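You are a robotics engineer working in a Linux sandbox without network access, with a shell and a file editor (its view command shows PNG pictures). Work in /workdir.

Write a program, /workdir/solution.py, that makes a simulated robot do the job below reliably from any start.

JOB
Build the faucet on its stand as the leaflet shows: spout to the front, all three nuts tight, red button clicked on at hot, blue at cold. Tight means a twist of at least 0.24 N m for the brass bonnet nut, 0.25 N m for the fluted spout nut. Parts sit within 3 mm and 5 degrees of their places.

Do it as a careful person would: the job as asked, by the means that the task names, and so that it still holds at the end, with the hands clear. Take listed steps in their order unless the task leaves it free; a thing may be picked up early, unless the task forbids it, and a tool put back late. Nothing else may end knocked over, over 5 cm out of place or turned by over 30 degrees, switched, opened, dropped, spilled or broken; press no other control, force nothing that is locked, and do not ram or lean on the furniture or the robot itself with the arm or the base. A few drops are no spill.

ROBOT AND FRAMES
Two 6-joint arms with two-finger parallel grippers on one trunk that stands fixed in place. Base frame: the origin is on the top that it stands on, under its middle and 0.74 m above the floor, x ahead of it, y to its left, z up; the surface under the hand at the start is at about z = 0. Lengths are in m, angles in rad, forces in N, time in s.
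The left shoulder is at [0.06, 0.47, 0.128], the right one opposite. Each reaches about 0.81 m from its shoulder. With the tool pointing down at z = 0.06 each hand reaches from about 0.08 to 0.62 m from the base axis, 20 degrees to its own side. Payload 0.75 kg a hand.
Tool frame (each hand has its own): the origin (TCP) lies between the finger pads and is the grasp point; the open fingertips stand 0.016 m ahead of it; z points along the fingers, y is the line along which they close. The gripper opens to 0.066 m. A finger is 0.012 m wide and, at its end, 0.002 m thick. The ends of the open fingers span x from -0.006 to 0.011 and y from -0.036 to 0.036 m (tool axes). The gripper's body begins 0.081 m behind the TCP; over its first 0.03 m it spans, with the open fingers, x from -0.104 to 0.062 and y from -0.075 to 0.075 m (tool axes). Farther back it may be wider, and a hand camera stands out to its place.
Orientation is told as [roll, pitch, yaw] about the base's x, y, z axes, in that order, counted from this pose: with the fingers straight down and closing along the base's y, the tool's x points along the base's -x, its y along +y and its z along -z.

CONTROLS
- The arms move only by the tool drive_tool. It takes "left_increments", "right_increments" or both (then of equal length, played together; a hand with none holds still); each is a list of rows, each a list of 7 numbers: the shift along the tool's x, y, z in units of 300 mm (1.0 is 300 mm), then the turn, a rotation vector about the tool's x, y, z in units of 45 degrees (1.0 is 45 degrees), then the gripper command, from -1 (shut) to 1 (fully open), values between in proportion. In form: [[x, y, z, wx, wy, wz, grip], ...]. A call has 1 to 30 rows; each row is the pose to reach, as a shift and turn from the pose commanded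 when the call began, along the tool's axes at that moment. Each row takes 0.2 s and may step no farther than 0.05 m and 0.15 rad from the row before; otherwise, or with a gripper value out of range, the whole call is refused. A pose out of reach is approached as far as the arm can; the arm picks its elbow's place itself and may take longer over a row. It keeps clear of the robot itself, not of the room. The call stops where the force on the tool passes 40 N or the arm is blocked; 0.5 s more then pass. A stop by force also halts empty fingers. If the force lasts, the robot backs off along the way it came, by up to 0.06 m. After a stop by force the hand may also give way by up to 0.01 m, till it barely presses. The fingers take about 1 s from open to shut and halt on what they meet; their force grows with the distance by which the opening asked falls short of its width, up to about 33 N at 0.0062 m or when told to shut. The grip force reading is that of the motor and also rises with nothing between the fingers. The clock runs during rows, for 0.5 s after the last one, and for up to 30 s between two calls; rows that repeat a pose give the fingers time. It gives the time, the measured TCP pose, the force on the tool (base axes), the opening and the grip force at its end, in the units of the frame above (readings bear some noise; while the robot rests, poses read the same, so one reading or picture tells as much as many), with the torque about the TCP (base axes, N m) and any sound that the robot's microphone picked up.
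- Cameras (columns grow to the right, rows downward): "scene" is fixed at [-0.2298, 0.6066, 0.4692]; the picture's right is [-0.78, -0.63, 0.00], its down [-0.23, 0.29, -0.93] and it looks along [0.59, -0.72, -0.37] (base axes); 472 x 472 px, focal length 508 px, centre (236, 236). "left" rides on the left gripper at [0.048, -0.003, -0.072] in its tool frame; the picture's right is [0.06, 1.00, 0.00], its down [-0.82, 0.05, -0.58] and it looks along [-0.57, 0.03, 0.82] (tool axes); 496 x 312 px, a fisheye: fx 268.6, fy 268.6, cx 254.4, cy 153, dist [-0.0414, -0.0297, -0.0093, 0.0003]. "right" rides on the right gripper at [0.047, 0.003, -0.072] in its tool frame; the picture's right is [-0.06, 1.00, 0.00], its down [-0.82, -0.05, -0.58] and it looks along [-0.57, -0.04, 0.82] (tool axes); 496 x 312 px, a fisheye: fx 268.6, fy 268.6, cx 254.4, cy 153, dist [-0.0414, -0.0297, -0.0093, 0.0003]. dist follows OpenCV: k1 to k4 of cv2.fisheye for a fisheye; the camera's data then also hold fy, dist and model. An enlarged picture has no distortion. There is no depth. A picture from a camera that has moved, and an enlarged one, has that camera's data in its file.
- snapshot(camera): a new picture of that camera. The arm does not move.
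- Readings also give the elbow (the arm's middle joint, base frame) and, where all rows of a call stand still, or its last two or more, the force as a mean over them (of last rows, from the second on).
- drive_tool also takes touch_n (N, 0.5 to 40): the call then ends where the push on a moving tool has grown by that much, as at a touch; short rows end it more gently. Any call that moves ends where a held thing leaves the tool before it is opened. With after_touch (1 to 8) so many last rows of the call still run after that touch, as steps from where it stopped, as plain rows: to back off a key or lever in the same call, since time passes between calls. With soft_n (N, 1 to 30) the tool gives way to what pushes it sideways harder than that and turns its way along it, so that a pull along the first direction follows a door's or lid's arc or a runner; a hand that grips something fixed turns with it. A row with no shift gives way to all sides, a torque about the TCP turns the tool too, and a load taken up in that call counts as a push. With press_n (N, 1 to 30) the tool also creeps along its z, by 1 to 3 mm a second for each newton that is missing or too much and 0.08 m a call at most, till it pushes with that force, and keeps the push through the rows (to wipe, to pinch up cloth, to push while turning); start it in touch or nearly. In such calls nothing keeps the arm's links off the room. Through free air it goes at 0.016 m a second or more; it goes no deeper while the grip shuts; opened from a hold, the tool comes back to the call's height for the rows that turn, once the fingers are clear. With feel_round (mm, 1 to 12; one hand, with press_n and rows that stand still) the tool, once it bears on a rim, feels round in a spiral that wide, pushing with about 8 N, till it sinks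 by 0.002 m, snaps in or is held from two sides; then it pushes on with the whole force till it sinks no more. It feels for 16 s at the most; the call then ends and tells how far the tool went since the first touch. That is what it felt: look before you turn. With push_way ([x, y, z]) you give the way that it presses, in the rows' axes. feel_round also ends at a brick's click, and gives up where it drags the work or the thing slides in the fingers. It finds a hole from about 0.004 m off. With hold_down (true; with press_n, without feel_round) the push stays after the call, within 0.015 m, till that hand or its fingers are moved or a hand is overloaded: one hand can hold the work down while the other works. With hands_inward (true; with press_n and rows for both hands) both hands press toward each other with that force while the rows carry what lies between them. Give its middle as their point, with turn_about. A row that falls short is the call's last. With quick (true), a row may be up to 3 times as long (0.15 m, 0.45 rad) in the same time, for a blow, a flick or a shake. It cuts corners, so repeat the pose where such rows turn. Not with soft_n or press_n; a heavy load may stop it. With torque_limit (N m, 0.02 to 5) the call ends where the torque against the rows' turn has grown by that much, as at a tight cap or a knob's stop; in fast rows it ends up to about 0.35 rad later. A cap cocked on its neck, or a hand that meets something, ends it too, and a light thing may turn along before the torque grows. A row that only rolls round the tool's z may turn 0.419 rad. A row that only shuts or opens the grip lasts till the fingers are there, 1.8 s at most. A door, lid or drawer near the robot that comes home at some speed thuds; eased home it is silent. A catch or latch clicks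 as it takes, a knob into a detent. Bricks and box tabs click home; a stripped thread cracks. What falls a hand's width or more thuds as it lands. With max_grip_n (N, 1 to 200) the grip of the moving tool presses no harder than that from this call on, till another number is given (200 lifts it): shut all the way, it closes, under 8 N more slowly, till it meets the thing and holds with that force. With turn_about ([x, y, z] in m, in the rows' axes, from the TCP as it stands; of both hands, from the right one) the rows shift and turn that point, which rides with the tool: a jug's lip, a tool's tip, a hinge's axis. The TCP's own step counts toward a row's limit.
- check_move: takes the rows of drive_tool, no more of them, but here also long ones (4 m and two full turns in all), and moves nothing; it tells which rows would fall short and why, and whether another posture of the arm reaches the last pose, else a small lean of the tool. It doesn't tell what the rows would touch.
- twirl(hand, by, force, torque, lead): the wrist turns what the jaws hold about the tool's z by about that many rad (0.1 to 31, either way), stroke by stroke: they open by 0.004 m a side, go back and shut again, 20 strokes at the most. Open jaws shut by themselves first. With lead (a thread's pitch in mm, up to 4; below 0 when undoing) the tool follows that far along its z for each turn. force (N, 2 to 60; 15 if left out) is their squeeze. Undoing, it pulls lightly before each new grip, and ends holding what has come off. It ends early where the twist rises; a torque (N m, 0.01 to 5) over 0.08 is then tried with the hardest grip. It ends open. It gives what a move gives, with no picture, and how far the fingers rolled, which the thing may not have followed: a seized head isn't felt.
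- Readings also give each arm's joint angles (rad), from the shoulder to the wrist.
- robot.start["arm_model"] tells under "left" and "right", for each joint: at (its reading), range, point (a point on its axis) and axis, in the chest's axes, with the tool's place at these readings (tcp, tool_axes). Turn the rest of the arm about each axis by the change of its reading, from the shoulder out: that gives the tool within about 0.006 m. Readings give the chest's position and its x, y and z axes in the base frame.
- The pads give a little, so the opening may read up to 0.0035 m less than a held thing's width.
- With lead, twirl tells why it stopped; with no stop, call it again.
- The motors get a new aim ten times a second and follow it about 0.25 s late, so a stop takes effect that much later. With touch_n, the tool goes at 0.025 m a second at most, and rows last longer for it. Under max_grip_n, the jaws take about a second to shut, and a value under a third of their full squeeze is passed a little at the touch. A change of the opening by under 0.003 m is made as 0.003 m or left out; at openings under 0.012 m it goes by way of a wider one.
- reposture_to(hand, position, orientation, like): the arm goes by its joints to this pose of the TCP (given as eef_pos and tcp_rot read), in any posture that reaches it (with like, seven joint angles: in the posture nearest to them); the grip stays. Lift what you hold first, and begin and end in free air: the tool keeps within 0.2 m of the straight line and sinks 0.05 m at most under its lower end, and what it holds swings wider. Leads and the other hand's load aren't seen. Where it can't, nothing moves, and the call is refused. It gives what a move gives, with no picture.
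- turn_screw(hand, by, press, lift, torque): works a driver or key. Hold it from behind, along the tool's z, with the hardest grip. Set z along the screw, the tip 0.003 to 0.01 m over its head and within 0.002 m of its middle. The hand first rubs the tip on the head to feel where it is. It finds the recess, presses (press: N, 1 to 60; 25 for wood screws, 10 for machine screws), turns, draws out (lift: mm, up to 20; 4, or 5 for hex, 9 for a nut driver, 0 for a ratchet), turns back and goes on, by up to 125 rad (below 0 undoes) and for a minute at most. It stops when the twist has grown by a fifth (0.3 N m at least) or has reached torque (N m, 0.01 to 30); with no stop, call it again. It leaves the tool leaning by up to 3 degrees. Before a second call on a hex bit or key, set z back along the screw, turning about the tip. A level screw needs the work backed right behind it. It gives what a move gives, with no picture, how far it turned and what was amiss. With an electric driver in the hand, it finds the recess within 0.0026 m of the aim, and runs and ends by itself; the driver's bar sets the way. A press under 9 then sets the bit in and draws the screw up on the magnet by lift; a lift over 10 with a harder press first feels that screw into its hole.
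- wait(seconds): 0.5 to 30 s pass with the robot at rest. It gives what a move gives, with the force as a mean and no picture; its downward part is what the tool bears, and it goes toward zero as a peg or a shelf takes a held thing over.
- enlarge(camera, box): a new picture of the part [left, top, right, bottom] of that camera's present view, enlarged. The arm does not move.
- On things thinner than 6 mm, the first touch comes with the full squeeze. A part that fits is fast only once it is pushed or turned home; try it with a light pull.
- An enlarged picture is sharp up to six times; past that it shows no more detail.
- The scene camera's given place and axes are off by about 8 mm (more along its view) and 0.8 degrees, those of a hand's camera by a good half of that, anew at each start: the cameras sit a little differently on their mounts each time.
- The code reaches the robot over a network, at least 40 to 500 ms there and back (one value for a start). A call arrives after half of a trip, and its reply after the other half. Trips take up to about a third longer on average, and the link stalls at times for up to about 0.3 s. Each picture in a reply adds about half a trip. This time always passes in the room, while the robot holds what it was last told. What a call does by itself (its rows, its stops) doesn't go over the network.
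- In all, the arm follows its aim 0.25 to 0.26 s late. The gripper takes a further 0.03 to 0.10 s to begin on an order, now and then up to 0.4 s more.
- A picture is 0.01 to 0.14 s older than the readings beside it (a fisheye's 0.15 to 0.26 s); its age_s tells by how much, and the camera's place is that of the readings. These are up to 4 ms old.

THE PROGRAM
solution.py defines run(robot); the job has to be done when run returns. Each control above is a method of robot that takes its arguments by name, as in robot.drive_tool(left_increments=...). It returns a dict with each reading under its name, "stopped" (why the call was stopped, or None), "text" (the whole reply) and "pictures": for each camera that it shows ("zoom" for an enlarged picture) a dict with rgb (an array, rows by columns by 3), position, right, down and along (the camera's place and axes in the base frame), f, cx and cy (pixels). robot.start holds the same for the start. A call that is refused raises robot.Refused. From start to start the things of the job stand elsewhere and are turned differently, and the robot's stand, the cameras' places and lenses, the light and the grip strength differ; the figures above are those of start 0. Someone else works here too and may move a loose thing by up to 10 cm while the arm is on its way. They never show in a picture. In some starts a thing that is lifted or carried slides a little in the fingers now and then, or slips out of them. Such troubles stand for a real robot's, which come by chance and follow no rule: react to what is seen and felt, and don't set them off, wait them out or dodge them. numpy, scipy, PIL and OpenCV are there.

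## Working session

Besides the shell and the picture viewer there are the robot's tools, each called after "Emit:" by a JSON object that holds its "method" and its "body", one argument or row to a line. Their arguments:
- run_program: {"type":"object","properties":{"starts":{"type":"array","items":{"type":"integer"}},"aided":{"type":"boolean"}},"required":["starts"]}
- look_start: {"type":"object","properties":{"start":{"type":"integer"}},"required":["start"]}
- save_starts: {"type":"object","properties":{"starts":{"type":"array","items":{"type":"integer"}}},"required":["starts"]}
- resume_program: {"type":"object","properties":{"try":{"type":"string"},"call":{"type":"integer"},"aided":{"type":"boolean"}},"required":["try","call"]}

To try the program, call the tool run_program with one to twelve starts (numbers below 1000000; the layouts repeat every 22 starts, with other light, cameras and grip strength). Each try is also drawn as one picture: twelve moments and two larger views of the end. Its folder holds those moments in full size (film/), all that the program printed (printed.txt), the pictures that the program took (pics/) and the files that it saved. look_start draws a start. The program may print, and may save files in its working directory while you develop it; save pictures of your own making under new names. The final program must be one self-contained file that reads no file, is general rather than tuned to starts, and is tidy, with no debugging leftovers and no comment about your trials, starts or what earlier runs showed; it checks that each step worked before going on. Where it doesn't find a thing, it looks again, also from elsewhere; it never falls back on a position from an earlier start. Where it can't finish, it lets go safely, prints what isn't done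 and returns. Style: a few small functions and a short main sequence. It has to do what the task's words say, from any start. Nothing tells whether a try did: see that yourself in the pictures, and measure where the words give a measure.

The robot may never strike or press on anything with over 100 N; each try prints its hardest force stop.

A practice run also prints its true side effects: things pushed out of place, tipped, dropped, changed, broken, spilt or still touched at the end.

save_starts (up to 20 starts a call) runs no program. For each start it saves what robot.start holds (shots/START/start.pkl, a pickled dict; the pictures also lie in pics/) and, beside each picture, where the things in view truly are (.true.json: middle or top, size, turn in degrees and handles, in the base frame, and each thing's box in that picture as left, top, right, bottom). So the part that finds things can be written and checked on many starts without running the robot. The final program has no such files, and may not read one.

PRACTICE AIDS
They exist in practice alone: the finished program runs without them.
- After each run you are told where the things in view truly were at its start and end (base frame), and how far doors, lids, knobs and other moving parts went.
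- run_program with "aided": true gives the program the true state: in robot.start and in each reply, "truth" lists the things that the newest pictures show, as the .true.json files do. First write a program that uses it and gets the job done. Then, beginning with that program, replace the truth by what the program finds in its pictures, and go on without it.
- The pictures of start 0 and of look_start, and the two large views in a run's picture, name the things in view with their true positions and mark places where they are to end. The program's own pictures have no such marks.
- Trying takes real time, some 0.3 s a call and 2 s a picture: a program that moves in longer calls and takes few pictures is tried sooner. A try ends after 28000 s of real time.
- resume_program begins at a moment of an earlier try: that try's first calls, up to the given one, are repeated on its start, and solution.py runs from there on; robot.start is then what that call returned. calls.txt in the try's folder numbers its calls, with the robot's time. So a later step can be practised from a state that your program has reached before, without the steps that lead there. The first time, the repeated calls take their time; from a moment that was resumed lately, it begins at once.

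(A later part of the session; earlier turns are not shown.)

```bash
cd /workdir && cat src/d_parts.py src/e_scene.py
```

```text
# ---------------------------------------------------------------- the kinds of part
# A colour is a list of ranges of log(R/G), log(B/G) and log(G), in hundredths, against the board's wood.

CHROME = [((-32, 10, -90), (12, 46, 90))]
BRASS = [((-12, -150, -90), (30, -22, 90)), ((-26, 12, 10), (0, 42, 90))]
WHITE = [((-28, 8, 5), (0, 42, 90))]
BLACK = [((-32, -8, -250), (16, 55, -72))]
BRICK = [((34, -6, -85), (72, 26, -15))]
GREEN = [((-110, -35, -100), (-45, 18, 45))]
RED = [((74, 12, -170), (160, 62, -40))]
BLUE = [((-110, 68, -110), (-46, 150, 10))]


@dataclass(frozen=True, eq=False)
class Grip:
    """How the fingers hold a part (mm and degrees, in the part's frame)."""
    low: float
    approach: float
    width: float
    release: float
    shut: float = 0
    along: float = 0
    spins: tuple = tuple(range(0, 360, 15))
    pitches: tuple = (0, 4, -4, 8, -8, 12, -12, 17, -17, 22, -22)

    def tool(self, spin, pitch):
        """The tool's pose, with the fingertips' lower corner at the height low."""
        axes = pointing(spin * DEGREE, pitch * DEGREE)
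        height = self.low + 4 * np.cos(pitch * DEGREE) + 5.5 * abs(np.sin(pitch * DEGREE))
        return pose((np.array([self.along, 0, height]) - axes @ [1.9, 0, 12]) * MM, axes)


@dataclass(frozen=True, eq=False)
class Kind:
    """A kind of part: how it looks, how it may lie about, and how the fingers fit it, carry it and press on its face."""
    name: str
    shape: Shape
    colour: list
    spots: np.ndarray
    clarity: float
    grip: Grip
    count: int = 1
    rests: tuple = (np.eye(4),)
    carry: Grip = None
    falls: tuple = ()
    droop: float = 0
    face: Grip = None


def rests(yaws=(0,), pitch=0, height=0):
    """Poses in which a part may rest on a level top."""
    return tuple(pose(height * MM * UP, turn(yaw * DEGREE * UP) @ turn(pitch * DEGREE * LEFT)) for yaw in yaws)


deck_plate = Kind('deck plate', PLATE, CHROME, np.array([(x, y, 12) for x in (-19, 19) for y in (-110, -40, 40, 110)]), 0.3,
                  Grip(1.5, 66, 55, 66, spins=(90, 270)), rests=rests(np.arange(0, 180, 1.5)))
seal_ring = Kind('seal ring', RING, BLACK, circle(16.5, 4, 8), 0.3, Grip(2, 13, 20.7, 16, shut=26, pitches=(0, 4, -4)), 2,
                 rests() + rests(height=8), Grip(-1, 52, 17, 48))
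red_button = Kind('red button', BUTTON, RED, circle(4, 12), 0.35, Grip(3, 33, 19.6, 33), face=Grip(13.5, 0, 0, 0))
blue_button = replace(red_button, name='blue button', colour=BLUE)
gasket = Kind('gasket', GASKET, BRICK, circle(8.5, 2.5), 0.3, Grip(-2, 37, 24, 36), 2, rests() + rests(height=8.4),
              face=Grip(2.5, 13, 0, 22))
diverter = Kind('diverter', DIVERTER, GREEN, np.outer([21, 25, 29, 33], UP), 0.15, Grip(24, 27, 11.5, 24),
                rests=rests() + rests(range(0, 360, 10), 90, 6.5))
cartridge = Kind('cartridge', CARTRIDGE, WHITE, circle(8, 25), 0.25, Grip(28.5, 24, 7, 22), 2,
                 falls=rests(range(0, 360, 6), 92, 12), face=Grip(27, 13, 0, 22))
bonnet_nut = Kind('bonnet nut', BONNET, BRASS, circle(10, 22), 0.25, Grip(6, 46, 31, 46, spins=tuple(range(0, 360, 60))), 2,
                  rests(range(0, 60, 10)))
dome = Kind('dome', DOME, CHROME, circle(13, 36), 0.35, Grip(10, 64, 49, 62), 2)
handle = Kind('handle', HANDLE, CHROME, np.r_[circle(26, 14, 4), circle(17, 13, 4)], 0.18, Grip(5, 30, 23, 30, spins=(45, 135, 225, 315)), 2,
              rests(range(0, 90, 6)))
spout = Kind('spout', SPOUT, CHROME, np.r_[circle(16, 42, 4), [(x, 0, z) for x, z in ((35, 24), (60, 30), (90, 45), (120, 60), (145, 64))]], 0.2,
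             Grip(32.5, 54, 39.6, 54, spins=(90, 270), pitches=(0, 4, -4, 8, -8)),
             rests=sum((rests(range(0, 360, 2), pitch, pitch / 3) for pitch in (3, 7, 11, 15)), ()),
             carry=Grip(17, 34, 15, 36, along=55, spins=(0, 180)), droop=11)
spout_nut = Kind('spout nut', CAP, CHROME, circle(9, 27), 0.28, Grip(8, 52, 37, 50))

# The kinds that are surest to be known come first.
KINDS = (deck_plate, seal_ring, red_button, blue_button, gasket, diverter, cartridge, bonnet_nut, dome, handle, spout, spout_nut)


@dataclass(eq=False)
class Part:
    kind: Kind
    place: np.ndarray

    def cloud(self):
        return placed(self.place, self.kind.shape.cloud)


# ---------------------------------------------------------------- the bench

CELL = 2 * MM
XS, YS = np.arange(-0.26, 0.3, CELL), np.arange(-0.52, 0.52, CELL)
X, Y = np.meshgrid(XS, YS, indexing='ij')
ON_BOARD, ON_STAND = ((x0 < X) & (X < x1) & (y0 < Y) & (Y < y1) for x0, x1, y0, y1 in (BOARD, STAND))
FLOOR = np.where(ON_STAND, STAND_TOP, ON_BOARD * BOARD_TOP)
KERBS = cv2.dilate(FLOOR, np.ones((3, 3), np.uint8))
LEAFLET = np.maximum(X - BOARD[1] - 3 * MM, 0) * 1.75 * (abs(Y) < 0.27)
POSTS = np.vstack([shape.cloud + [0, y, STAND_TOP] for shape, y in ((SIDE_POST, HOT), (MIDDLE_POST, MIDDLE), (SIDE_POST, COLD))])
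BARE = [((-52, 38, -60), (-26, 65, 25)), ((-9, -12, -50), (10, 12, 30))]


def cells(points):
    return tuple(np.clip(((points[..., k] - ticks[0]) / CELL + 0.5).astype(int), 0, len(ticks) - 1) for k, ticks in enumerate((XS, YS)))


def swollen(image, radius):
    size = 2 * round(radius / CELL) + 1
    return cv2.dilate(image.astype(np.float32), cv2.getStructuringElement(cv2.MORPH_ELLIPSE, (size, size)))


def relief(points):
    """A height map of points."""
    heights = np.zeros(X.shape)
    np.maximum.at(heights, cells(points), points[:, 2])
    return cv2.morphologyEx(heights, cv2.MORPH_CLOSE, np.ones((3, 3), np.uint8))


def tones(view):
    """The picture's colours against that of the board."""
    rgb, shown = overhead(view, np.arange(*BOARD[:2], 8 * MM), np.arange(*BOARD[2:], 8 * MM), BOARD_TOP)
    wood = rgb[shown & (rgb[..., 0] > 1.3 * rgb[..., 2])]
    ratio = (cv2.GaussianBlur(view.rgb, None, 0.7) + 5) / (np.median(wood, 0) + 5 if len(wood) else 150)
    return (np.log(ratio) @ [[100, 0, 0], [-100, -100, 100], [0, 100, 0]]).astype(np.float32)


def coloured(tone, colour):
    return np.any([cv2.inRange(tone, low, high) for low, high in colour], 0)


class Survey:
    """Several wide views of the bench, searched together."""

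    def __init__(self, views):
        self.views, self.tones = views, [tones(view) for view in views]
        self.near = [np.hypot(X - view.eye[0], Y - view.eye[1]) < 0.34 for view in views]

    def gathered(self, images, heights):
        """For each cell: the sum of the views' images at that height over it, and how many views show it."""
        total = np.zeros((*X.shape, 2))
        for view, near, image in zip(self.views, self.near, images):
            pixels = view.pixels(np.c_[X[near], Y[near], heights[near]])
            x, y = np.clip(pixels + 0.5, 0, np.array(image.shape[::-1]) - 1).astype(int).T
            total[near] += np.c_[image[y, x], np.ones(len(x))] * view.clear[y, x, None]
        return total[..., 0], total[..., 1]

    def candidates(self, kind, rests, free):
        """The likeliest ways for the kind to rest, each with the cells where the colours allow it."""
        images, shares, options = [coloured(tone, kind.colour) for tone in self.tones], {}, []
        for rest in rests:
            share = 0
            for x, y, z in np.round(placed(rest, kind.spots * MM) / [CELL, CELL, 4 * MM]).astype(int):
                if z not in shares:
                    votes, voters = self.gathered(images, FLOOR + z * 4 * MM)
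                    votes = (votes / (voters + 0.3)).astype(np.float32)
                    shares[z] = free * (votes - cv2.blur(votes, (45, 45)) / 3)
                share = share + np.roll(shares[z], (-x, -y), (0, 1)) / len(kind.spots)
            options.append(((share * free).max(), rest, np.flatnonzero(free & (share > 0.3))))
        return [(rest, chosen) for _, rest, chosen in sorted(options, key=lambda option: -option[0])[:60] if len(chosen)]

    def clarity(self, shape, rest, feet):
        """How clearly the views show the shape's outline, for each of these places of its foot."""
        total, axes = np.zeros((2, len(feet))), rest[:3, :3]
        tiles = np.floor(feet[:, :2] / 0.07) @ [1, 100]
        for tile in np.unique(tiles):
            chosen = np.flatnonzero(tiles == tile)
            middle = feet[chosen].mean(0)
            for view, near in zip(self.views, self.near):
                if near[cells(middle)] and view.shows(view.pixels(feet[chosen] + 10 * MM * UP)).any():
                    points, along = rough_outline(shape, tuple(np.round(5 * unit(view.eye - middle) @ axes)))
                    total[:, chosen] += view.agreement(points @ axes.T, along @ axes.T, feet[chosen], 1.2 * MM)
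        return total[0] / (total[1] + 0.5)

    def find(self, kind, rests, count, free):
        """Up to count parts of a kind; the cells that they take up are struck from free."""
        sightings, parts = [], []
        for rest, chosen in self.candidates(kind, rests, free & ~(ON_STAND & (len(rests) > 100))):
            feet = np.c_[X.flat[chosen], Y.flat[chosen], FLOOR.flat[chosen]] + rest[:3, 3]
            clarity = self.clarity(kind.shape, rest, feet)
            sightings += [(clarity[k], pose(feet[k], rest[:3, :3])) for k in np.flatnonzero(clarity > kind.clarity)]
        for clarity, place in sorted(sightings, key=lambda sighting: -sighting[0]):
            if len(parts) <= count and free[cells(placed(place, kind.spots * MM))].all():  #D
                log('   found', kind.name, '%.2f' % clarity, brief(place), 'SPARE' if len(parts) == count else '')  #D
                if len(parts) == count: break  #D
            if len(parts) < count and free[cells(placed(place, kind.spots * MM))].all():
                parts.append(Part(kind, settled(kind.shape, place)))
                free &= ~footprint(parts[-1], 4 * MM)
        return parts

    def clutter(self):
        """A height map of all that shows on the board, such as holders, and of bulky things beside it."""
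        edges, voters = self.gathered([np.hypot(*view.grain(1.0)[..., :2].T).T for view in self.views], FLOOR + 8 * MM)
        low = cv2.medianBlur((edges > 0.3 * (voters + 1)).astype(np.uint8), 3) > 0
        low &= swollen(~ON_BOARD | ON_STAND, 8 * MM) == 0
        heights = (BOARD_TOP + 16 * MM) * (swollen(swollen(low, 4 * MM) == 0, 8 * MM) == 0)
        bare, solid = [coloured(tone, BARE) for tone in self.tones], ~ON_BOARD & (LEAFLET == 0)
        for height in (40 * MM, 60 * MM, 80 * MM):
            votes, voters = self.gathered(bare, np.full(X.shape, height))
            solid &= (votes == 0) & (voters > 1)
            heights[swollen(swollen(~solid, 14 * MM) == 0, 14 * MM) > 0] = height
        return heights


def settled(shape, place):
    """The pose that a part takes where it lies across the edge of the board."""
    points = placed(place, shape.cloud)
    floor = FLOOR[cells(points)]
    if np.ptp(floor) != BOARD_TOP:
        return place
    levers = np.c_[np.ones(len(points)), points[:, :2] - place[:2, 3]]
    rise, along_x, along_y = linprog(levers.mean(0), -levers, points[:, 2] - floor, bounds=(None, None)).x
    return nudged(place, np.array([0, 0, rise, along_y, -along_x, 0])) if np.hypot(along_x, along_y) > 0.05 else place


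def footprint(part, margin):
    """The cells that a part covers, with its holes and a margin."""
    covered = cv2.morphologyEx(relief(part.cloud() + UP), cv2.MORPH_CLOSE, cv2.getStructuringElement(cv2.MORPH_ELLIPSE, (17, 17)))
    return swollen(covered, margin) > 0


class Room:
    """Tells how far points keep from a height map."""

    def __init__(self, heights):
        self.layers = np.array([swollen(heights, margin * MM) for margin in range(0, 13, 2)])

    def clearance(self, points):
        """In mm, up to 12; below 0 where they hit."""
        return 2 * (self.layers[(slice(None), *cells(points))] < points[:, 2]).all(1).sum() - 2

    def lift(self, points):
        """How far the points must rise to pass over everything near them."""
        return (self.layers[-1][cells(points)] - points[:, 2]).max()
```

```bash
cd /workdir && cat src/f_bench.py
```

```text
class Bench:
    """The two hands, and what they know of the things on the bench."""

    def __init__(self, robot):
        self.hands = Hand(robot, 'right'), Hand(robot, 'left')
        self.loose, self.fitted, self.clutter = [], [], np.zeros(X.shape)
        self.busy = None

    def heights(self, without=None):
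        clouds = [part.cloud() for part in self.loose + self.fitted if part is not without]
        return np.maximum.reduce([FLOOR, LEAFLET, relief(np.vstack([POSTS, *clouds]))])

    def rooms(self, part):
        """What surely, and what may be in the way of the fingers that handle a part."""
        heights = self.heights(without=part) * (swollen(relief(POSTS), 10 * MM) == 0)
        return Room(heights), Room(np.maximum(heights, self.clutter * ~footprint(part, 6 * MM)))

    def nearest_hand(self, place):
        return min(self.hands, key=lambda hand: np.linalg.norm(place[:3, 3] - hand.shoulder))

    def park(self):
        if self.busy:
            self.travel(self.busy, pose([-0.05, 0.39 * self.busy.outward, 0.26], pointing(-0.5 * self.busy.outward)))
        self.busy = None

    def travel(self, hand, goal):
        """Takes a hand to a pose, over whatever lies between and with the other hand out of the way."""
        if self.busy is not hand:
            self.park()
        self.busy, origin, goal = hand, hand.tool, hand.within_reach(goal)
        end, stretch = hand.angles_for(goal), gap(origin, goal)[:3]
        if end is None:
            raise Trouble('a place is out of reach')
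        room = Room(np.maximum(np.maximum(self.heights(), self.clutter), 85 * MM))
        body = np.vstack([gripper(hand.opening), *([hand.load.cloud()] if hand.load else [])])
        shares = np.linspace(0, 1, 2 + int(max(np.linalg.norm(stretch) / 0.025, abs(end - hand.angles).max() / 0.1)))
        way = [pose(origin[:3, 3] + share * stretch, hand.true_forward(hand.angles + share * (end - hand.angles))[0][:3, :3])
               for share in shares]
        lifts = np.array([max(room.lift(placed(tool, body)), 0) + 12 * MM for tool in way])
        lifts = (lifts - abs(shares[:, None] - shares) * np.linalg.norm(stretch[:2])).max(1)
        way = [*map(raised, way, lifts), *(raised(goal, height * MM) for height in (12, 8, 5, 2.5, 0))]
        hand.move(*map(hand.within_reach, way))

    def look_from(self, hand, x, y, z, inward, lean=0):
        """A located view from the hand's own side of the bench, or None."""
        hand.opening = OPEN
        self.travel(hand, pose([x, y * hand.outward, z], pointing(-inward * hand.outward, lean)))
        return hand.locate()


# ---------------------------------------------------------------- getting to know the bench

def find_stand(bench):
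    right, left = bench.hands
    left.move(pose([0.22, 0.33, 0.27], pointing(-0.5)))
    for x, y, yaw in ((0.33, -0.15, 0), (0.25, -0.1, 0), (0.3, -0.2, 0.5), (0.3, -0.05, -0.5)):
        right.move(pose([x, y, 0.28], pointing(yaw)))
        kit = find_kit(right.picture([20, 0, 490, 200]))
        if kit is not None:
            right.kit = left.kit = kit
            return
    raise Trouble('the stand is nowhere to be seen')


def calibrate(bench):
    """Lets each hand learn its errors from the kit, and where its fingertips are."""
    base = np.zeros(4)
    for hand in bench.hands:
        hand.errors[14:18], sightings = base, []
        views = [bench.look_from(hand, 0, *where) for where in ((0.2, 0.22, 0), (0.2, 0.22, 0.7), (0.28, 0.2, 1.5), (0.2, 0.17, 0.3, 0.35))]
        for where in ((0.28, 0.14, 0.5), (0.25, 0.16, -0.5), (0.25, 0.14, 1, 0.3), (0.22, 0.14, 0), (0.3, 0.17, 0.2)):
            if sum(share > 0.75 for share, _ in sightings) < 2:
                views.append(bench.look_from(hand, 0, *where))
                sightings.append(hand.find_fingertips())
        share, hand.seat = max(sightings, key=lambda sighting: sighting[0])
        if share < 0.5 or sum(view is not None for view in views) < 3:
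            raise Trouble(f'the {hand.side} hand cannot find its bearings')
        base = hand.errors[14:18]


VIEWPOINTS = ((0, 0.17, 0, 0), (0.03, 0.17, 1.2, 0.2), (0.02, 0.27, 1.57, 0), (0.02, 0.38, 1.57, 0), (0.08, 0.28, 0, 0.1),
              (-0.02, 0.27, -0.3, 0), (-0.12, 0.24, 0, 0))


def survey(bench, wanted):
    """Finds the parts that are still to be fitted; it looks again from elsewhere while the wanted kind is missing."""
    views = []
    for back, out in ((0, 0), (-0.07, -0.06), (0.03, 0.06)):
        for hand in sorted(bench.hands, key=lambda hand: hand is not bench.busy):
            views += [bench.look_from(hand, x + back, y + out, 0.19, inward, lean) for x, y, inward, lean in VIEWPOINTS]
        for view in filter(None, views[-14:]): keep(view, 'wide')  #D
        seen, bench.loose = Survey([view for view in views if view]), []
        free = (LEAFLET == 0) & (swollen(relief(POSTS), 2 * MM) == 0)
        for kind in KINDS:
            missing = kind.count - sum(part.kind is kind for part in bench.fitted)
            for rests in (kind.rests, kind.falls):
                parts = seen.find(kind, rests, missing, free) if missing and rests else []
                bench.loose += parts
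                missing -= len(parts)
        bench.clutter = seen.clutter()
        if any(part.kind is wanted for part in bench.loose):
            return
    raise Trouble(f'no {wanted.name} is to be seen')


# ---------------------------------------------------------------- planning

STEEP = (45, -45, 52, -52, 60, -60, 67, -67)


@dataclass
class Carry:
    """A way to take a part to a goal; hold is the tool's pose in the part's frame."""
    hand: Hand
    part: Part
    grip: Grip
    hold: np.ndarray
    goal: np.ndarray


def effort(hand, tool, above, opening, rooms):
    """How awkward it is for a hand to come down by so much to a pose; infinite where it cannot."""
    arm = hand.arm(raised(tool, above))
    stretch = np.linalg.norm(arm)
    if stretch > 0.592:
        return np.inf
    points = np.vstack([placed(tool, gripper(opening)), placed(raised(tool, above / 2), gripper(OPEN))])
    sure, likely = (room.clearance(points) for room in rooms)
    roll, lean = wrapped(bearing(-tool[:, 0]) - bearing(arm)), np.pi - tilt(tool)
    costs = np.array([(12 - sure) / 4, (12 - likely) / 8, max(stretch - 0.56, 0) / 0.015, roll / 1.3])
    return costs @ costs + lean / 0.12 if sure >= 0 else np.inf


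def holds(part, grip):
    """Each way for the fingers to take the part where it lies, with how far the floor keeps them up."""
    for pitch in STEEP if tilt(part.place) > 1 else grip.pitches:
        for spin in grip.spins:
            tool = part.place @ grip.tool(spin, pitch)
            tips = placed(tool, gripper(grip.approach * MM)[:30])
            lift = max((KERBS[cells(tips)] + 0.8 * MM - tips[:, 2]).max(), 0)
            if abs(tool[2, 1]) < 0.25 and lift < 7 * MM:
                yield invert(part.place) @ raised(tool, lift), lift


def plan(bench, part, grip, goals, above):
    """The least awkward way to bring a part down by so much to one of the goals (each with a cost), or None."""
    rooms = bench.rooms(part)
    takes = [(effort(hand, part.place @ hold, 55 * MM, grip.approach * MM, rooms) + lift / (2 * MM), hand, hold)
             for hold, lift in holds(part, grip) for hand in bench.hands]
    least, best = np.inf, None
    for take, hand, hold in sorted(takes, key=lambda option: option[0]):
        for extra, goal in goals:
            if take + extra >= least:
                break
            total = take + extra + effort(hand, raised(goal @ hold, 2 * MM), above, grip.release * MM, rooms)
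            if total < least and all(hand.angles_for(place @ hold) is not None for place in (part.place, goal)):
                least, best = total, Carry(hand, part, grip, hold, goal)
    if best: log('  plan', part.kind.name, best.hand.side, '%.1f' % least, brieft(part.place @ best.hold), '->', brieft(best.goal @ best.hold))  #D
    return best


def free_places(bench, part, seat):
    """Where a part can be laid down, each place with what it costs to take it to its seat from there."""
    taken = (np.maximum(bench.heights(), bench.clutter) > FLOOR) | ON_STAND
    barred = (swollen(taken, 22 * MM) > 0) | (swollen(FLOOR, 12 * MM) + swollen(-FLOOR, 12 * MM) > 0)
    kind, hand, rooms, places = part.kind, bench.nearest_hand(seat), bench.rooms(part), []
    for spot in lattice(0.3, 0.015, BACK, LEFT):
        if -0.18 < spot[0] < 0.15 and not barred[cells(spot)]:
            cost = None
            for rest in rests(range(0, 360, 30), kind.droop, kind.droop / 3):
                goal = raised(pose(spot), FLOOR[cells(spot)]) @ rest
                if not barred[cells(placed(goal, kind.shape.cloud[::15]))].any():
                    if cost is None or not kind.shape.round:
                        cost = min(effort(hand, goal @ kind.grip.tool(spin, 0), 55 * MM, kind.grip.approach * MM, rooms)
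                                   for spin in kind.grip.spins[::3 if kind.shape.round else 1])
                    places.append((cost + np.linalg.norm(gap(goal, seat)[:2]) / 0.04, goal))
    return sorted(places, key=lambda place: place[0])
```

```bash
cd /workdir && cat src/g_skills.py src/h_steps.py dev.py; cat lg tr sh.sh
```

```text
# ---------------------------------------------------------------- taking and laying down

def sight(hand, shape, place, shifts, swing, tag=None):
    """A part's pose and how clearly it shows, from a close look; it may be shifted, and its far end swung round."""
    view = hand.close_up(placed(place, shape.cloud))
    turns = np.zeros((1, 3)) if shape.round and tilt(place) < 1 else lattice(swing / shape.size, MM / shape.size, UP)
    found, clarity = match(view, shape, place, shifts, turns)
    log('  ', tag, keep_fit(view, tag, shape, found), brief(found), 'moved', mm(gap(place, found)), 'c %.2f' % clarity, truth(hand.robot, tag, found))  #D
    return found, clarity


def reach_down(hand, tool):
    """Brings the open fingers down to a pose; tells whether they got there."""
    for _ in range(3):
        hand.move(tool, pace=4 * MM)
        log('   reach', mm(gap(tool, hand.tool)), hand.force)  #D
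        if hand.above(tool) < 0.8 * MM:
            break
    return hand.above(tool) < 2.5 * MM


def pick_up(bench, carry):
    hand, part, grip = carry.hand, carry.part, carry.grip
    hand.opening, tool = OPEN, part.place @ carry.hold
    above = min(part.cloud()[:, 2].max() - tool[2, 3] + 30 * MM, 55 * MM)
    bench.travel(hand, raised(tool, above))
    hand.locate()
    part.place, clarity = sight(hand, part.kind.shape, part.place, lattice(6 * MM, 0.5 * MM, BACK, LEFT), 6 * MM, 'pre ' + part.kind.name)
    if clarity < 0.6 * part.kind.clarity:
        raise Trouble(f'the {part.kind.name} is not where it was')
    tool = part.place @ carry.hold
    hand.jaws(grip.approach * MM)
    hand.move(raised(tool, above - 8 * MM), pace=3 * MM)
    if not reach_down(hand, tool):
        raise Trouble(f'something keeps the fingers from the {part.kind.name}')
    hand.jaws(grip.shut * MM)
    log('   shut', mm(gap(tool, hand.tool))[:3], 'w %.1f' % (hand.width / MM), 'f', hand.reply[hand.side + '_grasp_force'])  #D
    hand.load = Part(part.kind, invert(hand.tool) @ part.place)
    hand.load.place[1, 3] = invert(carry.hold)[1, 3]
    bench.loose.remove(part)
    check_grip(hand, grip)
    hand.rise(40 * MM)


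def check_grip(hand, grip):
    if abs(hand.width - grip.width * MM) > 3 * MM:
        raise Trouble(f'the {hand.load.kind.name} is not in the fingers')


def let_go(hand, grip):
    """Opens the fingers and draws them up; returns the part."""
    check_grip(hand, grip)
    part, hand.load = Part(hand.load.kind, hand.tool @ hand.load.place), None
    hand.follow([hand.angles], 0)
    hand.jaws(grip.release * MM)
    hand.rise(20 * MM)
    return part


def lay_down(bench, carry):
    hand, tool = carry.hand, carry.goal @ invert(carry.hand.load.place)
    bench.travel(hand, raised(tool, 12 * MM))
    sink(hand, tool, 4)
    part = let_go(hand, carry.grip)
    log('   laid', brief(part.place))  #D
    part.place = pose([*part.place[:2, 3], carry.goal[2, 3]], carry.goal[:3, :3])
    bench.loose.append(part)
    return part


# ---------------------------------------------------------------- fitting by touch

def sink(hand, aim, most):
    """Lowers the hand to just past aim, or until a push of most newtons moves it no farther."""
    push, snaps, step = 0, hand.snaps, 3 * MM
    trace = []  #D
    while push <= most and hand.above(aim) > -2 * MM and hand.snaps == snaps:
        height = hand.above(aim)
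        angles = hand.path([raised(aim, height - step)], 1)[-1]
        order = angles + hand.lead(angles, hand.downward(), push)
        if not hand.send([(hand.order + order) / 2, order]):
            hand.check_stop()
            break
        sunk = height - hand.above(aim)
        trace.append('%.1f/%.0f' % (hand.above(aim) / MM, hand.force[2]))  #D
        push = max(0, push + 4 * (sunk < step / 2) - 2 * (sunk > 1.5 * step))
        if hand.force[2] > 32 and sunk < 0.6 * MM:
            break
    log('   sink', most, ' '.join(trace if len(trace) < 9 else trace[:3] + ['..'] + trace[-5:]), mm(gap(aim, hand.tool))[:2], hand.force[:2])  #D


def wiggle(hand, aim, radius):
    """Presses lightly and feels round in a circle, with a slight twist."""
    centre = raised(aim, hand.above(aim) - MM)
    steps = [size * radius * np.array([np.cos(angle), np.sin(angle), 0, 0, 0, 10 * np.sin(2 * angle)])
             for angle, size in zip(np.arange(12) * np.pi / 4, [0.5, *[1] * 9, 0.5, 0])]
    if not hand.follow(hand.path([nudged(centre, step) for step in steps], 1), 5, hand.downward()):
        hand.check_stop()
    log('   wiggle %.1f' % (radius / MM), mm(gap(aim, hand.tool))[:3])  #D


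def lower(hand, aim, push):
    """Brings the held part down its post until the hand is at aim, feeling for the way where it is held up."""
    sink(hand, aim, 4)
    level, tries = hand.above(aim), 0
    while hand.above(aim) > (1.2 if tries < 2 else 3) * MM:
        if tries == 4:
            raise Trouble(f'the {hand.load.kind.name} does not go on')
        tries += 1
        wiggle(hand, aim, (0.2 + tries) * MM)
        sink(hand, aim, push)
        if hand.above(aim) < level - 4 * MM:
            level, tries = hand.above(aim), 1


def press_home(hand, part):
    """Presses on the part's face with the fingertips until it gives no more; tells whether it is at its place then."""
    face = part.kind.face
    aim = upright(*part.place[:3, 3], bearing(-hand.tool[:, 0])) @ face.tool(0, 0)
    hand.jaws(face.approach * MM)
    hand.move(hand.within_reach(raised(aim, hand.above(aim) - 5 * MM)), pace=2 * MM)
    sink(hand, aim, 32)
    home = abs(hand.above(aim)) < 2.5 * MM
    hand.follow([hand.angles], 0)
    hand.opening = face.release * MM
    hand.rise(15 * MM)
    return home


def screw_stroke(hand, part, grip, heading):
    """Turns the held nut clockwise by two thirds of a turn; tells whether it got tight on the way."""
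    turned, lag = 0, 0
    while turned < 240 and lag < 0.032:
        angles = np.arange(1, 4) * min(20, 240 - turned) / 3 if lag < 0.014 else np.array([3, 6])
        goals = [upright(*part.place[:2, 3], 0, heading - (turned + angle) * DEGREE) @ grip.tool(0, 0) for angle in angles]
        path = hand.path([raised(goal, hand.above(goal) - 0.2 * MM) for goal in goals], 1)
        if not hand.follow(path, 3):
            raise Trouble(f'the {part.kind.name} jams')
        turned, lag = turned + angles[-1], path[-1][5] - hand.angles[5]
        if lag > 0.02: log('    turned %.0f lag %.0f Mz %.2f' % (turned, lag * 1000, hand.reply[hand.side + '_moment'][2]))  #D
    log('   stroke', brieft(hand.tool), 'w %.1f' % (hand.width / MM), hand.force)  #D
    return lag >= 0.032


def tighten(bench, part, seat):
    """Screws a nut down, stroke by stroke, until the wrist lags by the twist of a tight nut (about 0.45 N m)."""
    hand, grip = bench.nearest_hand(part.place), part.kind.grip
    first = bearing(hand.arm(part.place)) + 120 * DEGREE
    heading = first + wrapped(bearing(part.place[:, 0]) - first, 60 * DEGREE)
    tool = upright(*part.place[:3, 3], heading) @ grip.tool(0, 0)
    lowest, hand.opening = tool[2, 3] - part.place[2, 3] + seat, grip.release * MM
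    bench.travel(hand, raised(tool, 45 * MM))
    hand.locate()
    for _ in range(10):
        hand.move(tool, pace=5 * MM)
        hand.jaws(0)
        if not -3 * MM < hand.width - grip.width * MM < 7 * MM:
            raise Trouble(f'the fingers missed the {part.kind.name}')
        tight = screw_stroke(hand, part, grip, heading)
        tool[2, 3] = max(hand.tool[2, 3], lowest)
        hand.follow([hand.angles], 0)
        hand.jaws(grip.release * MM)
        if tight:
            part.place = upright(*part.place[:2, 3], seat, bearing(-hand.tool[:, 0]))
            return hand.rise(20 * MM)
        hand.move(pose(tool[:3, 3], pointing(heading - 120 * DEGREE)))
    raise Trouble(f'the {part.kind.name} does not get tight')


# ---------------------------------------------------------------- the leaflet's steps

@dataclass(frozen=True)
class Step:
    """A part goes on the post at y: its foot is brought down to stop with a push (N), and ends at seat (mm)."""
    kind: Kind
    y: float
    stop: float
    seat: float
    push: float = 4
    yaws: tuple = tuple(range(0, 360, 15))
    screws: bool = False

    def place(self, height, yaw=0):
        return upright(0, self.y, height * MM, yaw * DEGREE)


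STEPS = (Step(deck_plate, MIDDLE, 42.5, 42.5, 4, (0, 180)),
         *(Step(cartridge, y, 58, 52, 32) for y in (COLD, HOT)),
         *(Step(gasket, y, 86, 78.6, 24) for y in (HOT, COLD)),
         *(Step(bonnet_nut, y, 70, 63, screws=True) for y in (COLD, HOT)),
         Step(diverter, MIDDLE, 95.2, 92),
         Step(seal_ring, MIDDLE, 117.2, 56),
         Step(spout, MIDDLE, 60, 60, 4, (182,)),
         Step(seal_ring, MIDDLE, 117.2, 102),
         Step(spout_nut, MIDDLE, 112.3, 106, screws=True),
         *(Step(dome, y, 56, 56, 4) for y in (COLD, HOT)),
         *(Step(handle, y, 94, 94, 8, (0, 90, 180, 270)) for y in (HOT, COLD)),
         Step(red_button, HOT, 115.3, 114),
         Step(blue_button, COLD, 115.3, 114))


def headroom(bench, step):
    """How far above its stop a part has to come in over the post."""
    return bench.heights()[np.hypot(X, Y - step.y) < 15 * MM].max() + 9 * MM - step.stop * MM


def fetch(bench, step):
    """Takes up a part for the step, by way of a free place where one grip or one hand will not do."""
    if not any(part.kind is step.kind for part in bench.loose):
        survey(bench, step.kind)
    kind, seat = step.kind, step.place(step.seat)
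    part = min((part for part in bench.loose if part.kind is kind), key=lambda part: np.linalg.norm(gap(part.place, seat)[:2]))
    goals = [(0, step.place(step.stop, yaw)) for yaw in step.yaws]
    pegged = kind is seal_ring and part.place[2, 3] > FLOOR[cells(part.place[:3, 3])] + 4 * MM
    askew = not kind.droop and 0.05 < tilt(part.place) < 1
    carry = None if pegged or askew else plan(bench, part, kind.grip, goals, headroom(bench, step))
    if carry is None:
        relay = plan(bench, part, kind.carry or kind.grip, free_places(bench, part, seat), 30 * MM)
        if relay:
            pick_up(bench, relay)
            carry = plan(bench, lay_down(bench, relay), kind.grip, goals, headroom(bench, step))
    if carry is None:
        raise Trouble(f'the {kind.name} cannot be reached')
    pick_up(bench, carry)
    return carry


def put_on(bench, carry, step):
    hand, kind = carry.hand, step.kind
    bench.travel(hand, raised(carry.goal, headroom(bench, step)) @ invert(hand.load.place))
    hand.locate()
    check_grip(hand, carry.grip)
    place, _ = sight(hand, kind.shape, hand.tool @ hand.load.place, lattice(3 * MM, 0.5 * MM, BACK, LEFT), 6 * MM, 'held ' + kind.name)
    hand.load.place = invert(hand.tool) @ place
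    aim = carry.goal @ invert(hand.load.place)
    hand.move(raised(aim, headroom(bench, step) - 5 * MM), pace=2 * MM)
    log('   over', mm(gap(aim, hand.tool)), 'headroom %.0f' % (headroom(bench, step) / MM))  #D
    lower(hand, aim, step.push)
    yaw = bearing(let_go(hand, carry.grip).place[:, 0])
    return Part(kind, step.place(step.stop if step.screws else step.seat, yaw / DEGREE))


def inspect(bench, part):
    """Where a fitted part is seen to sit on its post, and how clearly."""
    hand, shape = bench.nearest_hand(part.place), part.kind.shape
    heading = bearing(hand.arm(part.place))
    hand.opening = OPEN
    bench.travel(hand, upright(*part.place[:2, 3], 0.17, heading) @ pose([-0.04, 0, 0], pointing(0)))
    hand.locate()
    return sight(hand, shape, part.place, lattice(8 * MM, 0.5 * MM, UP), 0.12 * shape.size, 'set ' + part.kind.name)


def do_step(bench, step):
    part = put_on(bench, fetch(bench, step), step)
    bench.fitted.append(part)
    if step.kind.face:
        log('   home', press_home(bench.busy, part))
    if step.screws:
        tighten(bench, part, step.seat * MM)
    inspect(bench, part)


def run(robot):
    robot = Spy(robot)  #D
    bench = Bench(robot)
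    find_stand(bench)
    calibrate(bench)
    survey(bench, deck_plate)
    for step in STEPS:
        checkpoint(bench, step)  #D
        do_step(bench, step)
    bench.park()


# ---- development aids
import pickle, time, os
np.set_printoptions(precision=2, suppress=True, linewidth=200)
_LOG = open('dev.log', 'w') if __name__ != 'lib' else None
def log(*a):
    print(*a, file=_LOG, flush=True)
_N = [0]
def keep(view, tag, **kw):
    _N[0] += 1
    name = 'k%03d_%s' % (_N[0], tag.replace(' ', ''))
    cv2.imwrite(name + '.png', view.rgb[..., ::-1].astype(np.uint8))
    pickle.dump(dict(f=view.f, centre=view.centre, camera=view.camera, clear=np.packbits(view.clear), **kw), open(name + '.pkl', 'wb'))
    return name
def mm(step):
    return np.r_[step[:3] * 1000, np.degrees(step[3:])].round(1)
def brief(p):
    return '(%.1f %.1f %.1f y%.0f t%.1f)' % (*p[:3, 3] * 1000, np.degrees(bearing(p[:, 0] if p[2, 2] > 0.5 else p[:, 2])), np.degrees(tilt(p)))
def brieft(p):
    return '(%.1f %.1f %.1f h%.0f l%.0f)' % (*p[:3, 3] * 1000, np.degrees(bearing(-p[:, 0])), 180 - np.degrees(tilt(p)))

class Spy:
    """Counts calls, logs texts."""
    def __init__(self, robot, n=0):
        self._r, self.n, self.start, self.Refused, self.truth, self.x0 = robot, n, robot.start, robot.Refused, robot.start.get('truth'), None
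    def __getattr__(self, name):
        f = getattr(self._r, name)
        def call(**kw):
            r = f(**kw); self.n += 1
            if r.get('truth'): self.truth = r['truth']
            extra = [l for l in r['text'].split('\n') if not l.startswith(('time', 'left_', 'right_', 'chest', 'truth', 'stops so far', 'left joints allow', 'right joints allow')) and name != 'enlarge']
            if extra: log('   #%d %s:' % (self.n, name), ' | '.join(extra)[:400])
            return r
        return call
def draw(view, shape, place):
    cam = invert(place) @ view.camera
    px = view.pixels(shape.outline(cam[:3, 3])[0], cam)
    im = np.ascontiguousarray(view.rgb.astype(np.uint8)[..., ::-1])
    for p in px[view.shows(px)]: cv2.circle(im, tuple(int(t) for t in np.round(p * 8)), 8, (0, 255, 0), -1, cv2.LINE_AA, 3)
    return im
def keep_fit(view, tag, shape, place, **kw):
    name = keep(view, tag, place=place, **kw); cv2.imwrite('o' + name[1:] + '.jpg', draw(view, shape, place)[::-1, ::-1]); return name[:4]

_NAMES = {'deck plate': 'plate', 'seal ring': 'seal ring', 'red button': 'red', 'blue button': 'blue', 'spout': 'swing', 'spout nut': 'spout nut', 'bonnet nut': 'bonnet'}
def truth(robot, tag, place):
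    """The true pose of the nearest such thing, relative to place."""
    if not getattr(robot, 'truth', None): return ''
    name = tag.split(' ', 1)[1]
    things = robot.truth['things'] if isinstance(robot.truth, dict) else robot.truth
    for t in things:
        if 'plate' in t['name'] and robot.x0 is None: robot.x0 = 0.289 if t['centre'][0] < 0.46 else 0.389
    if robot.x0 is None: return ''
    c = [t for t in things if _NAMES.get(name, name) in t['name']]
    if not c: return 'TRUE none'
    k = next(k for k in KINDS if k.name == name)
    mid = placed(place, (k.shape.cloud.min(0) + k.shape.cloud.max(0)) / 2)
    t = min(c, key=lambda t: np.linalg.norm(np.array(t['centre']) - [robot.x0, -0.08, 0] - mid))
    return 'TRUE d%s z%.0f y%.0f t%.0f' % (((np.array(t['centre']) - [robot.x0, -0.08, 0] - mid) * 1000).round(1), t['foot_top_z'][0] * 1000, t['yaw'] + 90, t['tilt'])

def checkpoint(bench, step):
    i = next(i for i, s in enumerate(STEPS) if s is step); robot = bench.hands[0].robot
    log('== STEP %d %s y=%.0f call %d t=%.0f' % (i, step.kind.name, step.y * 1000, robot.n, max(h.reply['time'] for h in bench.hands)))
    parts = lambda ps: [(p.kind.name, p.place) for p in ps]
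    hands = [{k: ({a: b for a, b in v.items() if a != 'pictures'} if k == 'reply' else v) for k, v in h.__dict__.items() if k not in ('robot', 'chain')} for h in bench.hands]
    pickle.dump(dict(hands=hands, chains=[h.chain.__dict__ for h in bench.hands], loose=parts(bench.loose), fitted=parts(bench.fitted), clutter=bench.clutter.astype(np.float16), busy=bench.busy and bench.busy.side, n=robot.n, x0=robot.x0), open('cp%02d.pkl' % i, 'wb'))

def restore(robot, path):
    d = pickle.load(open(path, 'rb')); robot = Spy(robot, d['n']); robot.x0 = d['x0']
    bench = Bench.__new__(Bench); hands = []
    for hd, cd in zip(d['hands'], d['chains']):
        h = Hand.__new__(Hand); h.__dict__.update(hd); h.robot = robot; h.chain = Chain.__new__(Chain); h.chain.__dict__.update(cd); hands.append(h)
    kinds = {k.name: k for k in KINDS}
    bench.hands, bench.clutter = tuple(hands), d['clutter'].astype(float)
    bench.loose, bench.fitted = ([Part(kinds[n], p) for n, p in d[key]] for key in ('loose', 'fitted'))
    bench.busy = next((h for h in hands if h.side == d['busy']), None)
    return bench

_TRACE = open('trace.log', 'w') if __name__ != 'lib' else None
_RAW = open('raw.pkl', 'wb') if __name__ != 'lib' else None
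def trace_call(h, batch):
    t = h.tool
    print('#%d %s rows %d' % (h.robot.n, h.side[0], len(batch)), brieft(t), 'F', h.force.round(0), 'w %.1f/%.1f' % (h.width / MM, h.opening / MM), 'lag', ((batch[-1] - h.angles) * 1000).round(0), 'bias', (h.bias * 1000).round(0), 'dq', ((h.angles - getattr(h, '_q', h.angles)) * 1000).round(0), file=_TRACE, flush=True)
    pickle.dump(dict(n=h.robot.n, side=h.side, before=getattr(h, '_q', h.angles), order0=h.order, batch=np.array(batch), angles=h.angles, force=h.force, bias=h.bias, load=h.load and h.load.kind.name, stopped=h.reply['stopped']), _RAW); _RAW.flush()
    h._q = h.angles

def resume(path, first, last):
    def run(robot):
        bench = restore(robot, '/workdir/runs/%s/cp%02d.pkl' % (path, first))
        for step in STEPS[first:last + 1]:
            checkpoint(bench, step); do_step(bench, step)
    return run
#!/bin/bash
d=$(ls -d /workdir/runs/${1:-*}* | tail -1); echo $d; sed 's/  */ /g; s/\[ /[/g' $d/dev.log | cut -c1-${2:-220}
#!/bin/bash
# tr RUN from to
d=$(ls -d /workdir/runs/$1* | tail -1); awk -v a=$2 -v b=$3 '{n=substr($1,2)+0; if(n>=a&&n<=b)print}' $d/trace.log | sed 's/\. / /g; s/\.\]/]/g; s/  */ /g; s/\[ /[/g'
#!/bin/bash
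# usage: sh.sh run cols scale  -> montage of the overlays and wide pictures of a run
cd /workdir; d=$(ls -d runs/$1* | tail -1)
python3 - "$d" "${2:-4}" "${3:-0.7}" "${4:-}" <<'P'
import sys,glob,os,re
from PIL import Image, ImageDraw
d,cols,s,pat=sys.argv[1],int(sys.argv[2]),float(sys.argv[3]),sys.argv[4]
ims=[]
for f in sorted(glob.glob(d+'/k*.png')):
    if pat and not re.search(pat,os.path.basename(f)): continue
    o=d+'/o'+os.path.basename(f)[1:-4]+'.jpg'
    m=Image.open(o) if os.path.exists(o) else Image.open(f).rotate(180)
    m=m.convert('RGB').resize((int(m.width*s),int(m.height*s)),Image.LANCZOS); ImageDraw.Draw(m).text((3,3),os.path.basename(f),fill=(255,255,0)); ims.append(m)
w=max(m.width for m in ims); h=max(m.height for m in ims); cols=min(cols,len(ims))
W=Image.new('RGB',(w*cols,h*((len(ims)+cols-1)//cols)))
for i,m in enumerate(ims): W.paste(m,(w*(i%cols),h*(i//cols)))
W.save('v/a.png'); print(len(ims),'pictures')
P
```

```bash
cd /workdir && ./lg 048_start0 200 | grep -vE 'found|tips|plan' | sed -n 1,140p; ls runs/048_start0 | head -50; cat runs/048_start0/calls.txt | tail -3
```

```text
/workdir/runs/048_start0
 locate 1 0.97 [20.3 5. 3.6 -0.6 2. 0.4]
 locate 1 0.87 [2. -6.7 -0.6 0.5 -0.1 -0.1]
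 locate 1 0.86 [-16. -2.9 4.7 1.7 -3.7 -0.6]
 locate 1 0.88 [1.3 2.4 0.8 0. -0. 0.1]
 locate 1 0.84 [0. 2.8 0.3 -0.4 -0.2 0. ]
 locate 1 0.82 [-1.9 1.8 -0. -0. 0.3 -0.1]
 locate 1 0.78 [-0.4 -3.3 -0.4 0.1 0. -0. ]
== STEP 0 deck plate y=0 call 64 t=134
 pre deck plate k015 (119.7 -0.1 12.0 y-0 t0.5) moved [-0.3 -0.1 -0. 0.4 0.3 -0. ] c 0.74 TRUE d[0.3 0.1 0. ] z12 y0 t0
 reach [-0.2 0.3 0.4 0.1 0. 0.1] [2.5 1.5 4.6]
 shut [-0.3 0.3 -0. ] w 55.4 f 32.3
 held deck plate k016 (-0.4 -0.4 126.1 y0 t0.6) moved [-0.2 0.1 0. -0. 0.3 0. ] c 0.56 TRUE d[0.4 -0.6 -0.1] z124 y0 t1
 over [-0.2 -0.5 80.5 -0.3 0.3 0.1] headroom 86
 sink 4 76.9/2 73.7/3 70.2/2 .. 4.3/3 0.8/2 -0.8/8 -0.8/11 -0.9/15 [0.3 -0.6] [0.5 2.2]
 set deck plate k017 (0.0 -0.0 49.2 y-0 t1.3) moved [0. -0. 6.7 -0.8 -1. -0.1] c 0.39 TRUE d[1.1 -1.1 -7.2] z42 y0 t0
== STEP 1 cartridge y=-102 call 113 t=216
 pre cartridge k018 (-42.7 -195.5 12.0 y0 t0.0) moved [1.3 0.5 -0. -0. 0. 0. ] c 0.39 TRUE d[-0.3 0.5 0. ] z12 y0 t0
 reach [-0.4 -0.2 0.6 -0. -0.1 0.1] [1.3 1.4 6.6]
 shut [-0.2 -0.2 -0.1] w 6.4 f 33.2
 held cartridge k019 (0.3 -102.0 82.9 y15 t0.2) moved [0.1 -0.5 -0. 0. 0. -0. ] c 0.32 TRUE d[-0.4 0.9 -0.9] z82 y15 t0
 over [-0.2 -0.2 19.1 -0.1 0.1 -0.3] headroom 25
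 sink 4 16.1/4 13.8/10 13.6/13 12.7/12 [-0. -0.1] [0.3 0.3]
 wiggle 1.2 [-0.1 -0.3 12.2]
 sink 32 12.2/11 10.9/13 8.7/18 7.5/19 3.8/17 1.4/20 -1.1/20 -3.6/21 [0.1 -0.3] [2.7 3. ]
 sink 32 15.9/4 13.2/4 10.6/4 .. 1.5/11 1.0/14 0.2/19 -0.5/23 -0.6/33 [0.3 0. ] [2.2 3.8]
 home True
 set cartridge k020 (0.0 -101.6 52.2 y15 t0.0) moved [0. -0. 0.2 0. 0. -0. ] c 0.37 TRUE d[-0. 0.6 -0.2] z52 y15 t0
== STEP 2 cartridge y=102 call 163 t=281
 pre cartridge k021 (-43.1 195.3 12.0 y0 t0.0) moved [0.9 1.3 -0. 0. -0. 0. ] c 0.41 TRUE d[0. -0.3 0. ] z12 y0 t0
 reach [-0.4 0.1 -0.6 0.3 0.1 0.2] [-0.3 -2.6 4.6]
 shut [-0.3 0.1 -1.2] w 6.4 f 32.6
 held cartridge k022 (-1.8 103.8 81.7 y0 t0.2) moved [-1.1 2.9 0. -0. -0. -0. ] c 0.29 TRUE d[1.8 -2.7 -0.7] z81 y0 t0
 over [0.4 0.4 19.9 0.2 0.1 -0.3] headroom 25
 sink 4 16.2/10 16.1/9 16.1/14 [0.9 -0.2] [2.8 -1.8]
 wiggle 1.2 [0.6 -0.1 16.1]
 #190 drive_tool: stopped in row 2 (left hand): the force on the tool passed its limit at 40 N (the readings are from after the stop); the commanded pose is now the measured one
 sink 32 16.1/10 16.1/14 16.0/20 16.0/22 16.0/21 15.7/27 15.2/30 [0.3 -0. ] [0.8 -1.3]
 wiggle 2.2 [0.7 -0. 15.4]
 sink 32 15.4/12 15.4/18 15.3/17 15.3/20 15.2/31 15.3/32 [0.8 -0.5] [1.2 -1.3]
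 wiggle 3.2 [-0.6 1.3 12.4]
 sink 32 12.1/16 9.8/15 7.9/16 7.8/14 7.5/19 6.5/19 0.6/21 -2.5/22 [-0.7 1.5] [-0.1 -1. ]
 sink 32 16.2/-2 12.8/5 7.6/4 .. 2.8/13 2.1/20 -0.7/21 -0.7/26 -0.7/32 [0.5 0.1] [2.6 -4.5]
 home True
 set cartridge k023 (-0.0 101.6 54.7 y0 t0.0) moved [-0. -0. 2.7 0. -0. 0. ] c 0.37 TRUE d[1. -0.6 -2.7] z52 y-2 t0
== STEP 3 gasket y=102 call 228 t=371
 pre gasket k024 (-43.1 252.3 20.4 y-0 t0.0) moved [0.9 0.3 0. -0. -0. -0. ] c 0.42 TRUE d[0.1 -0.3 0.3] z20 y0 t0
 reach [-0. -1. -0.5 -0.1 0.1 0. ] [0.7 -0.9 4.4]
 shut [0.4 -0.8 -0.6] w 23.0 f 32.6
 held gasket k025 (-1.9 100.4 130.7 y0 t0.4) moved [0. -0. 0. -0. -0. -0.] c 0.29 TRUE d[0.9 -0.4 0.1] z130 y0 t0
 over [-1.1 -0.4 40.6 0.1 -0. 0.3] headroom 45
 sink 4 35.4/4 33.1/3 32.1/10 .. 11.2/11 7.5/10 5.1/10 1.4/10 -2.0/10 [-0.1 -0.2] [2. -3.6]
 sink 32 12.5/5 8.3/4 4.8/7 .. 0.1/20 -0.1/18 -0.1/30 -0.0/24 -0.1/36 [0.5 -0.1] [0.5 -0.8]
 home True
 set gasket k026 (-0.0 101.6 81.4 y-0 t0.0) moved [-0. -0. 2.8 0. -0. 0. ] c 0.30 TRUE d[1. -0.6 -3.7] z78 y0 t0
== STEP 4 gasket y=-102 call 280 t=435
 pre gasket k027 (-43.1 -252.6 20.4 y-0 t0.0) moved [0.9 -0.6 0. -0. -0. -0. ] c 0.36 TRUE d[0.1 0.6 0.3] z20 y0 t0
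 reach [0.4 0.8 -0.3 0.1 -0.1 -0. ] [-0.4 2.6 5.1]
 shut [-0.4 0.5 -0.7] w 23.7 f 32.9
 held gasket k028 (-0.6 -101.8 131.6 y60 t0.4) moved [0. -0.2 -0. -0. 0. -0. ] c 0.20 TRUE d[0.6 -0.2 -0.9] z131 y60 t0
 over [-0.9 -0.3 39.7 -0.1 0. -0. ] headroom 45
 sink 4 36.9/5 35.3/11 34.7/12 34.1/14 [0. 0.3] [0.7 1.1]
 wiggle 1.2 [-0.7 -0.3 33.8]
 sink 24 33.6/10 33.6/16 32.5/13 .. 6.7/18 3.5/19 0.8/17 -1.8/18 -4.8/18 [-0.2 -0.3] [2.5 2.8]
 sink 32 12.7/4 10.0/4 7.2/4 .. 2.7/15 2.0/17 1.5/16 0.1/23 -0.0/33 [-0.3 0.6] [1.8 4.8]
 home True
 set gasket k029 (0.0 -101.6 78.7 y60 t0.0) moved [0. -0. 0.1 -0. 0. 0. ] c 0.32 TRUE d[-0. 0.6 -1. ] z78 y60 t0
== STEP 5 bonnet nut y=-102 call 338 t=513
 pre bonnet nut k030 (-37.4 -315.4 12.0 y-0 t0.0) moved [0.6 0.6 -0. 0. -0. -0. ] c 0.23 TRUE d[0.4 0.4 0. ] z12 y0 t0
 reach [-0.3 1.2 0.3 0.1 0.3 0.2] [0.3 0.6 4.9]
 shut [-0.6 1.1 -0.8] w 31.1 f 33.0
 held bonnet nut k031 (0.0 -101.9 132.3 y60 t0.5) moved [0. -0.4 -0. -0. -0. 0.1] c 0.24 TRUE d[0.1 -0.1 -1.3] z131 y60 t1
 over [0.2 -0.2 55.8 -0.1 -0.3 0. ] headroom 61
 sink 4 53.0/3 50.4/5 47.4/5 .. 6.9/4 4.3/4 1.9/4 1.0/15 0.9/18 [-0.1 -0.8] [0.9 -1.3]
 stroke (0.8 -103.5 89.9 h-60 l0) w 31.1 [6.3 5.6 0.1]
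 stroke (0.5 -103.2 89.0 h-60 l0) w 31.1 [5.1 4.9 1. ]
 stroke (1.1 -103.7 88.3 h-60 l0) w 31.1 [8.5 7.6 1.4]
 stroke (1.4 -104.2 87.0 h-60 l0) w 31.1 [5.7 6. 0.7]
 stroke (1.3 -104.1 85.4 h-60 l0) w 31.1 [8.6 7.1 -0.1]
 stroke (0.8 -103.0 84.3 h-60 l0) w 31.1 [6.1 6.3 1.8]
 turned 20 lag 35 Mz 0.54
 stroke (-2.0 -101.1 85.0 h162 l0) w 31.1 [-4.3 -6.3 2.5]
 set bonnet nut k032 (0.0 -101.6 63.9 y164 t0.0) moved [0. -0. 0.9 -0. -0. 1.3] c 0.24 TRUE d[-0. -0.4 -0.9] z63 y43 t0
== STEP 6 bonnet nut y=102 call 504 t=845
 pre bonnet nut k033 (-36.8 325.9 12.0 y8 t0.0) moved [1.2 -0.1 0. 0. -0. -2.1] c 0.26 TRUE d[-0.2 0.1 -0. ] z12 y68 t0
 reach [0.5 -0.3 0.6 -0.1 0.1 -0.3] [0.6 -2.4 4.8]
 shut [0.2 0.2 -0.5] w 31.1 f 33.1
 #515 drive_tool: stopped in row 8 (left hand): the held thing left the tool; the commanded pose is now the measured one
calls.txt
cp00.pkl
cp01.pkl
cp02.pkl
cp03.pkl
cp04.pkl
cp05.pkl
cp06.pkl
dev.log
film
film.png
k001_wide.pkl
k001_wide.png
k002_wide.pkl
k002_wide.png
k003_wide.pkl
k003_wide.png
k004_wide.pkl
k004_wide.png
k005_wide.pkl
k005_wide.png
k006_wide.pkl
k006_wide.png
k007_wide.pkl
k007_wide.png
k008_wide.pkl
k008_wide.png
k009_wide.pkl
k009_wide.png
k010_wide.pkl
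k010_wide.png
k011_wide.pkl
k011_wide.png
k012_wide.pkl
k012_wide.png
k013_wide.pkl
k013_wide.png
k014_wide.pkl
k014_wide.png
k015_predeckplate.pkl
k015_predeckplate.png
k016_helddeckplate.pkl
k016_helddeckplate.png
k017_setdeckplate.pkl
k017_setdeckplate.png
k018_precartridge.pkl
k018_precartridge.png
k019_heldcartridge.pkl
k019_heldcartridge.png
k020_setcartridge.pkl
513 861.9 s drive_tool
514 863.0 s drive_tool
515 865.5 s drive_tool
```

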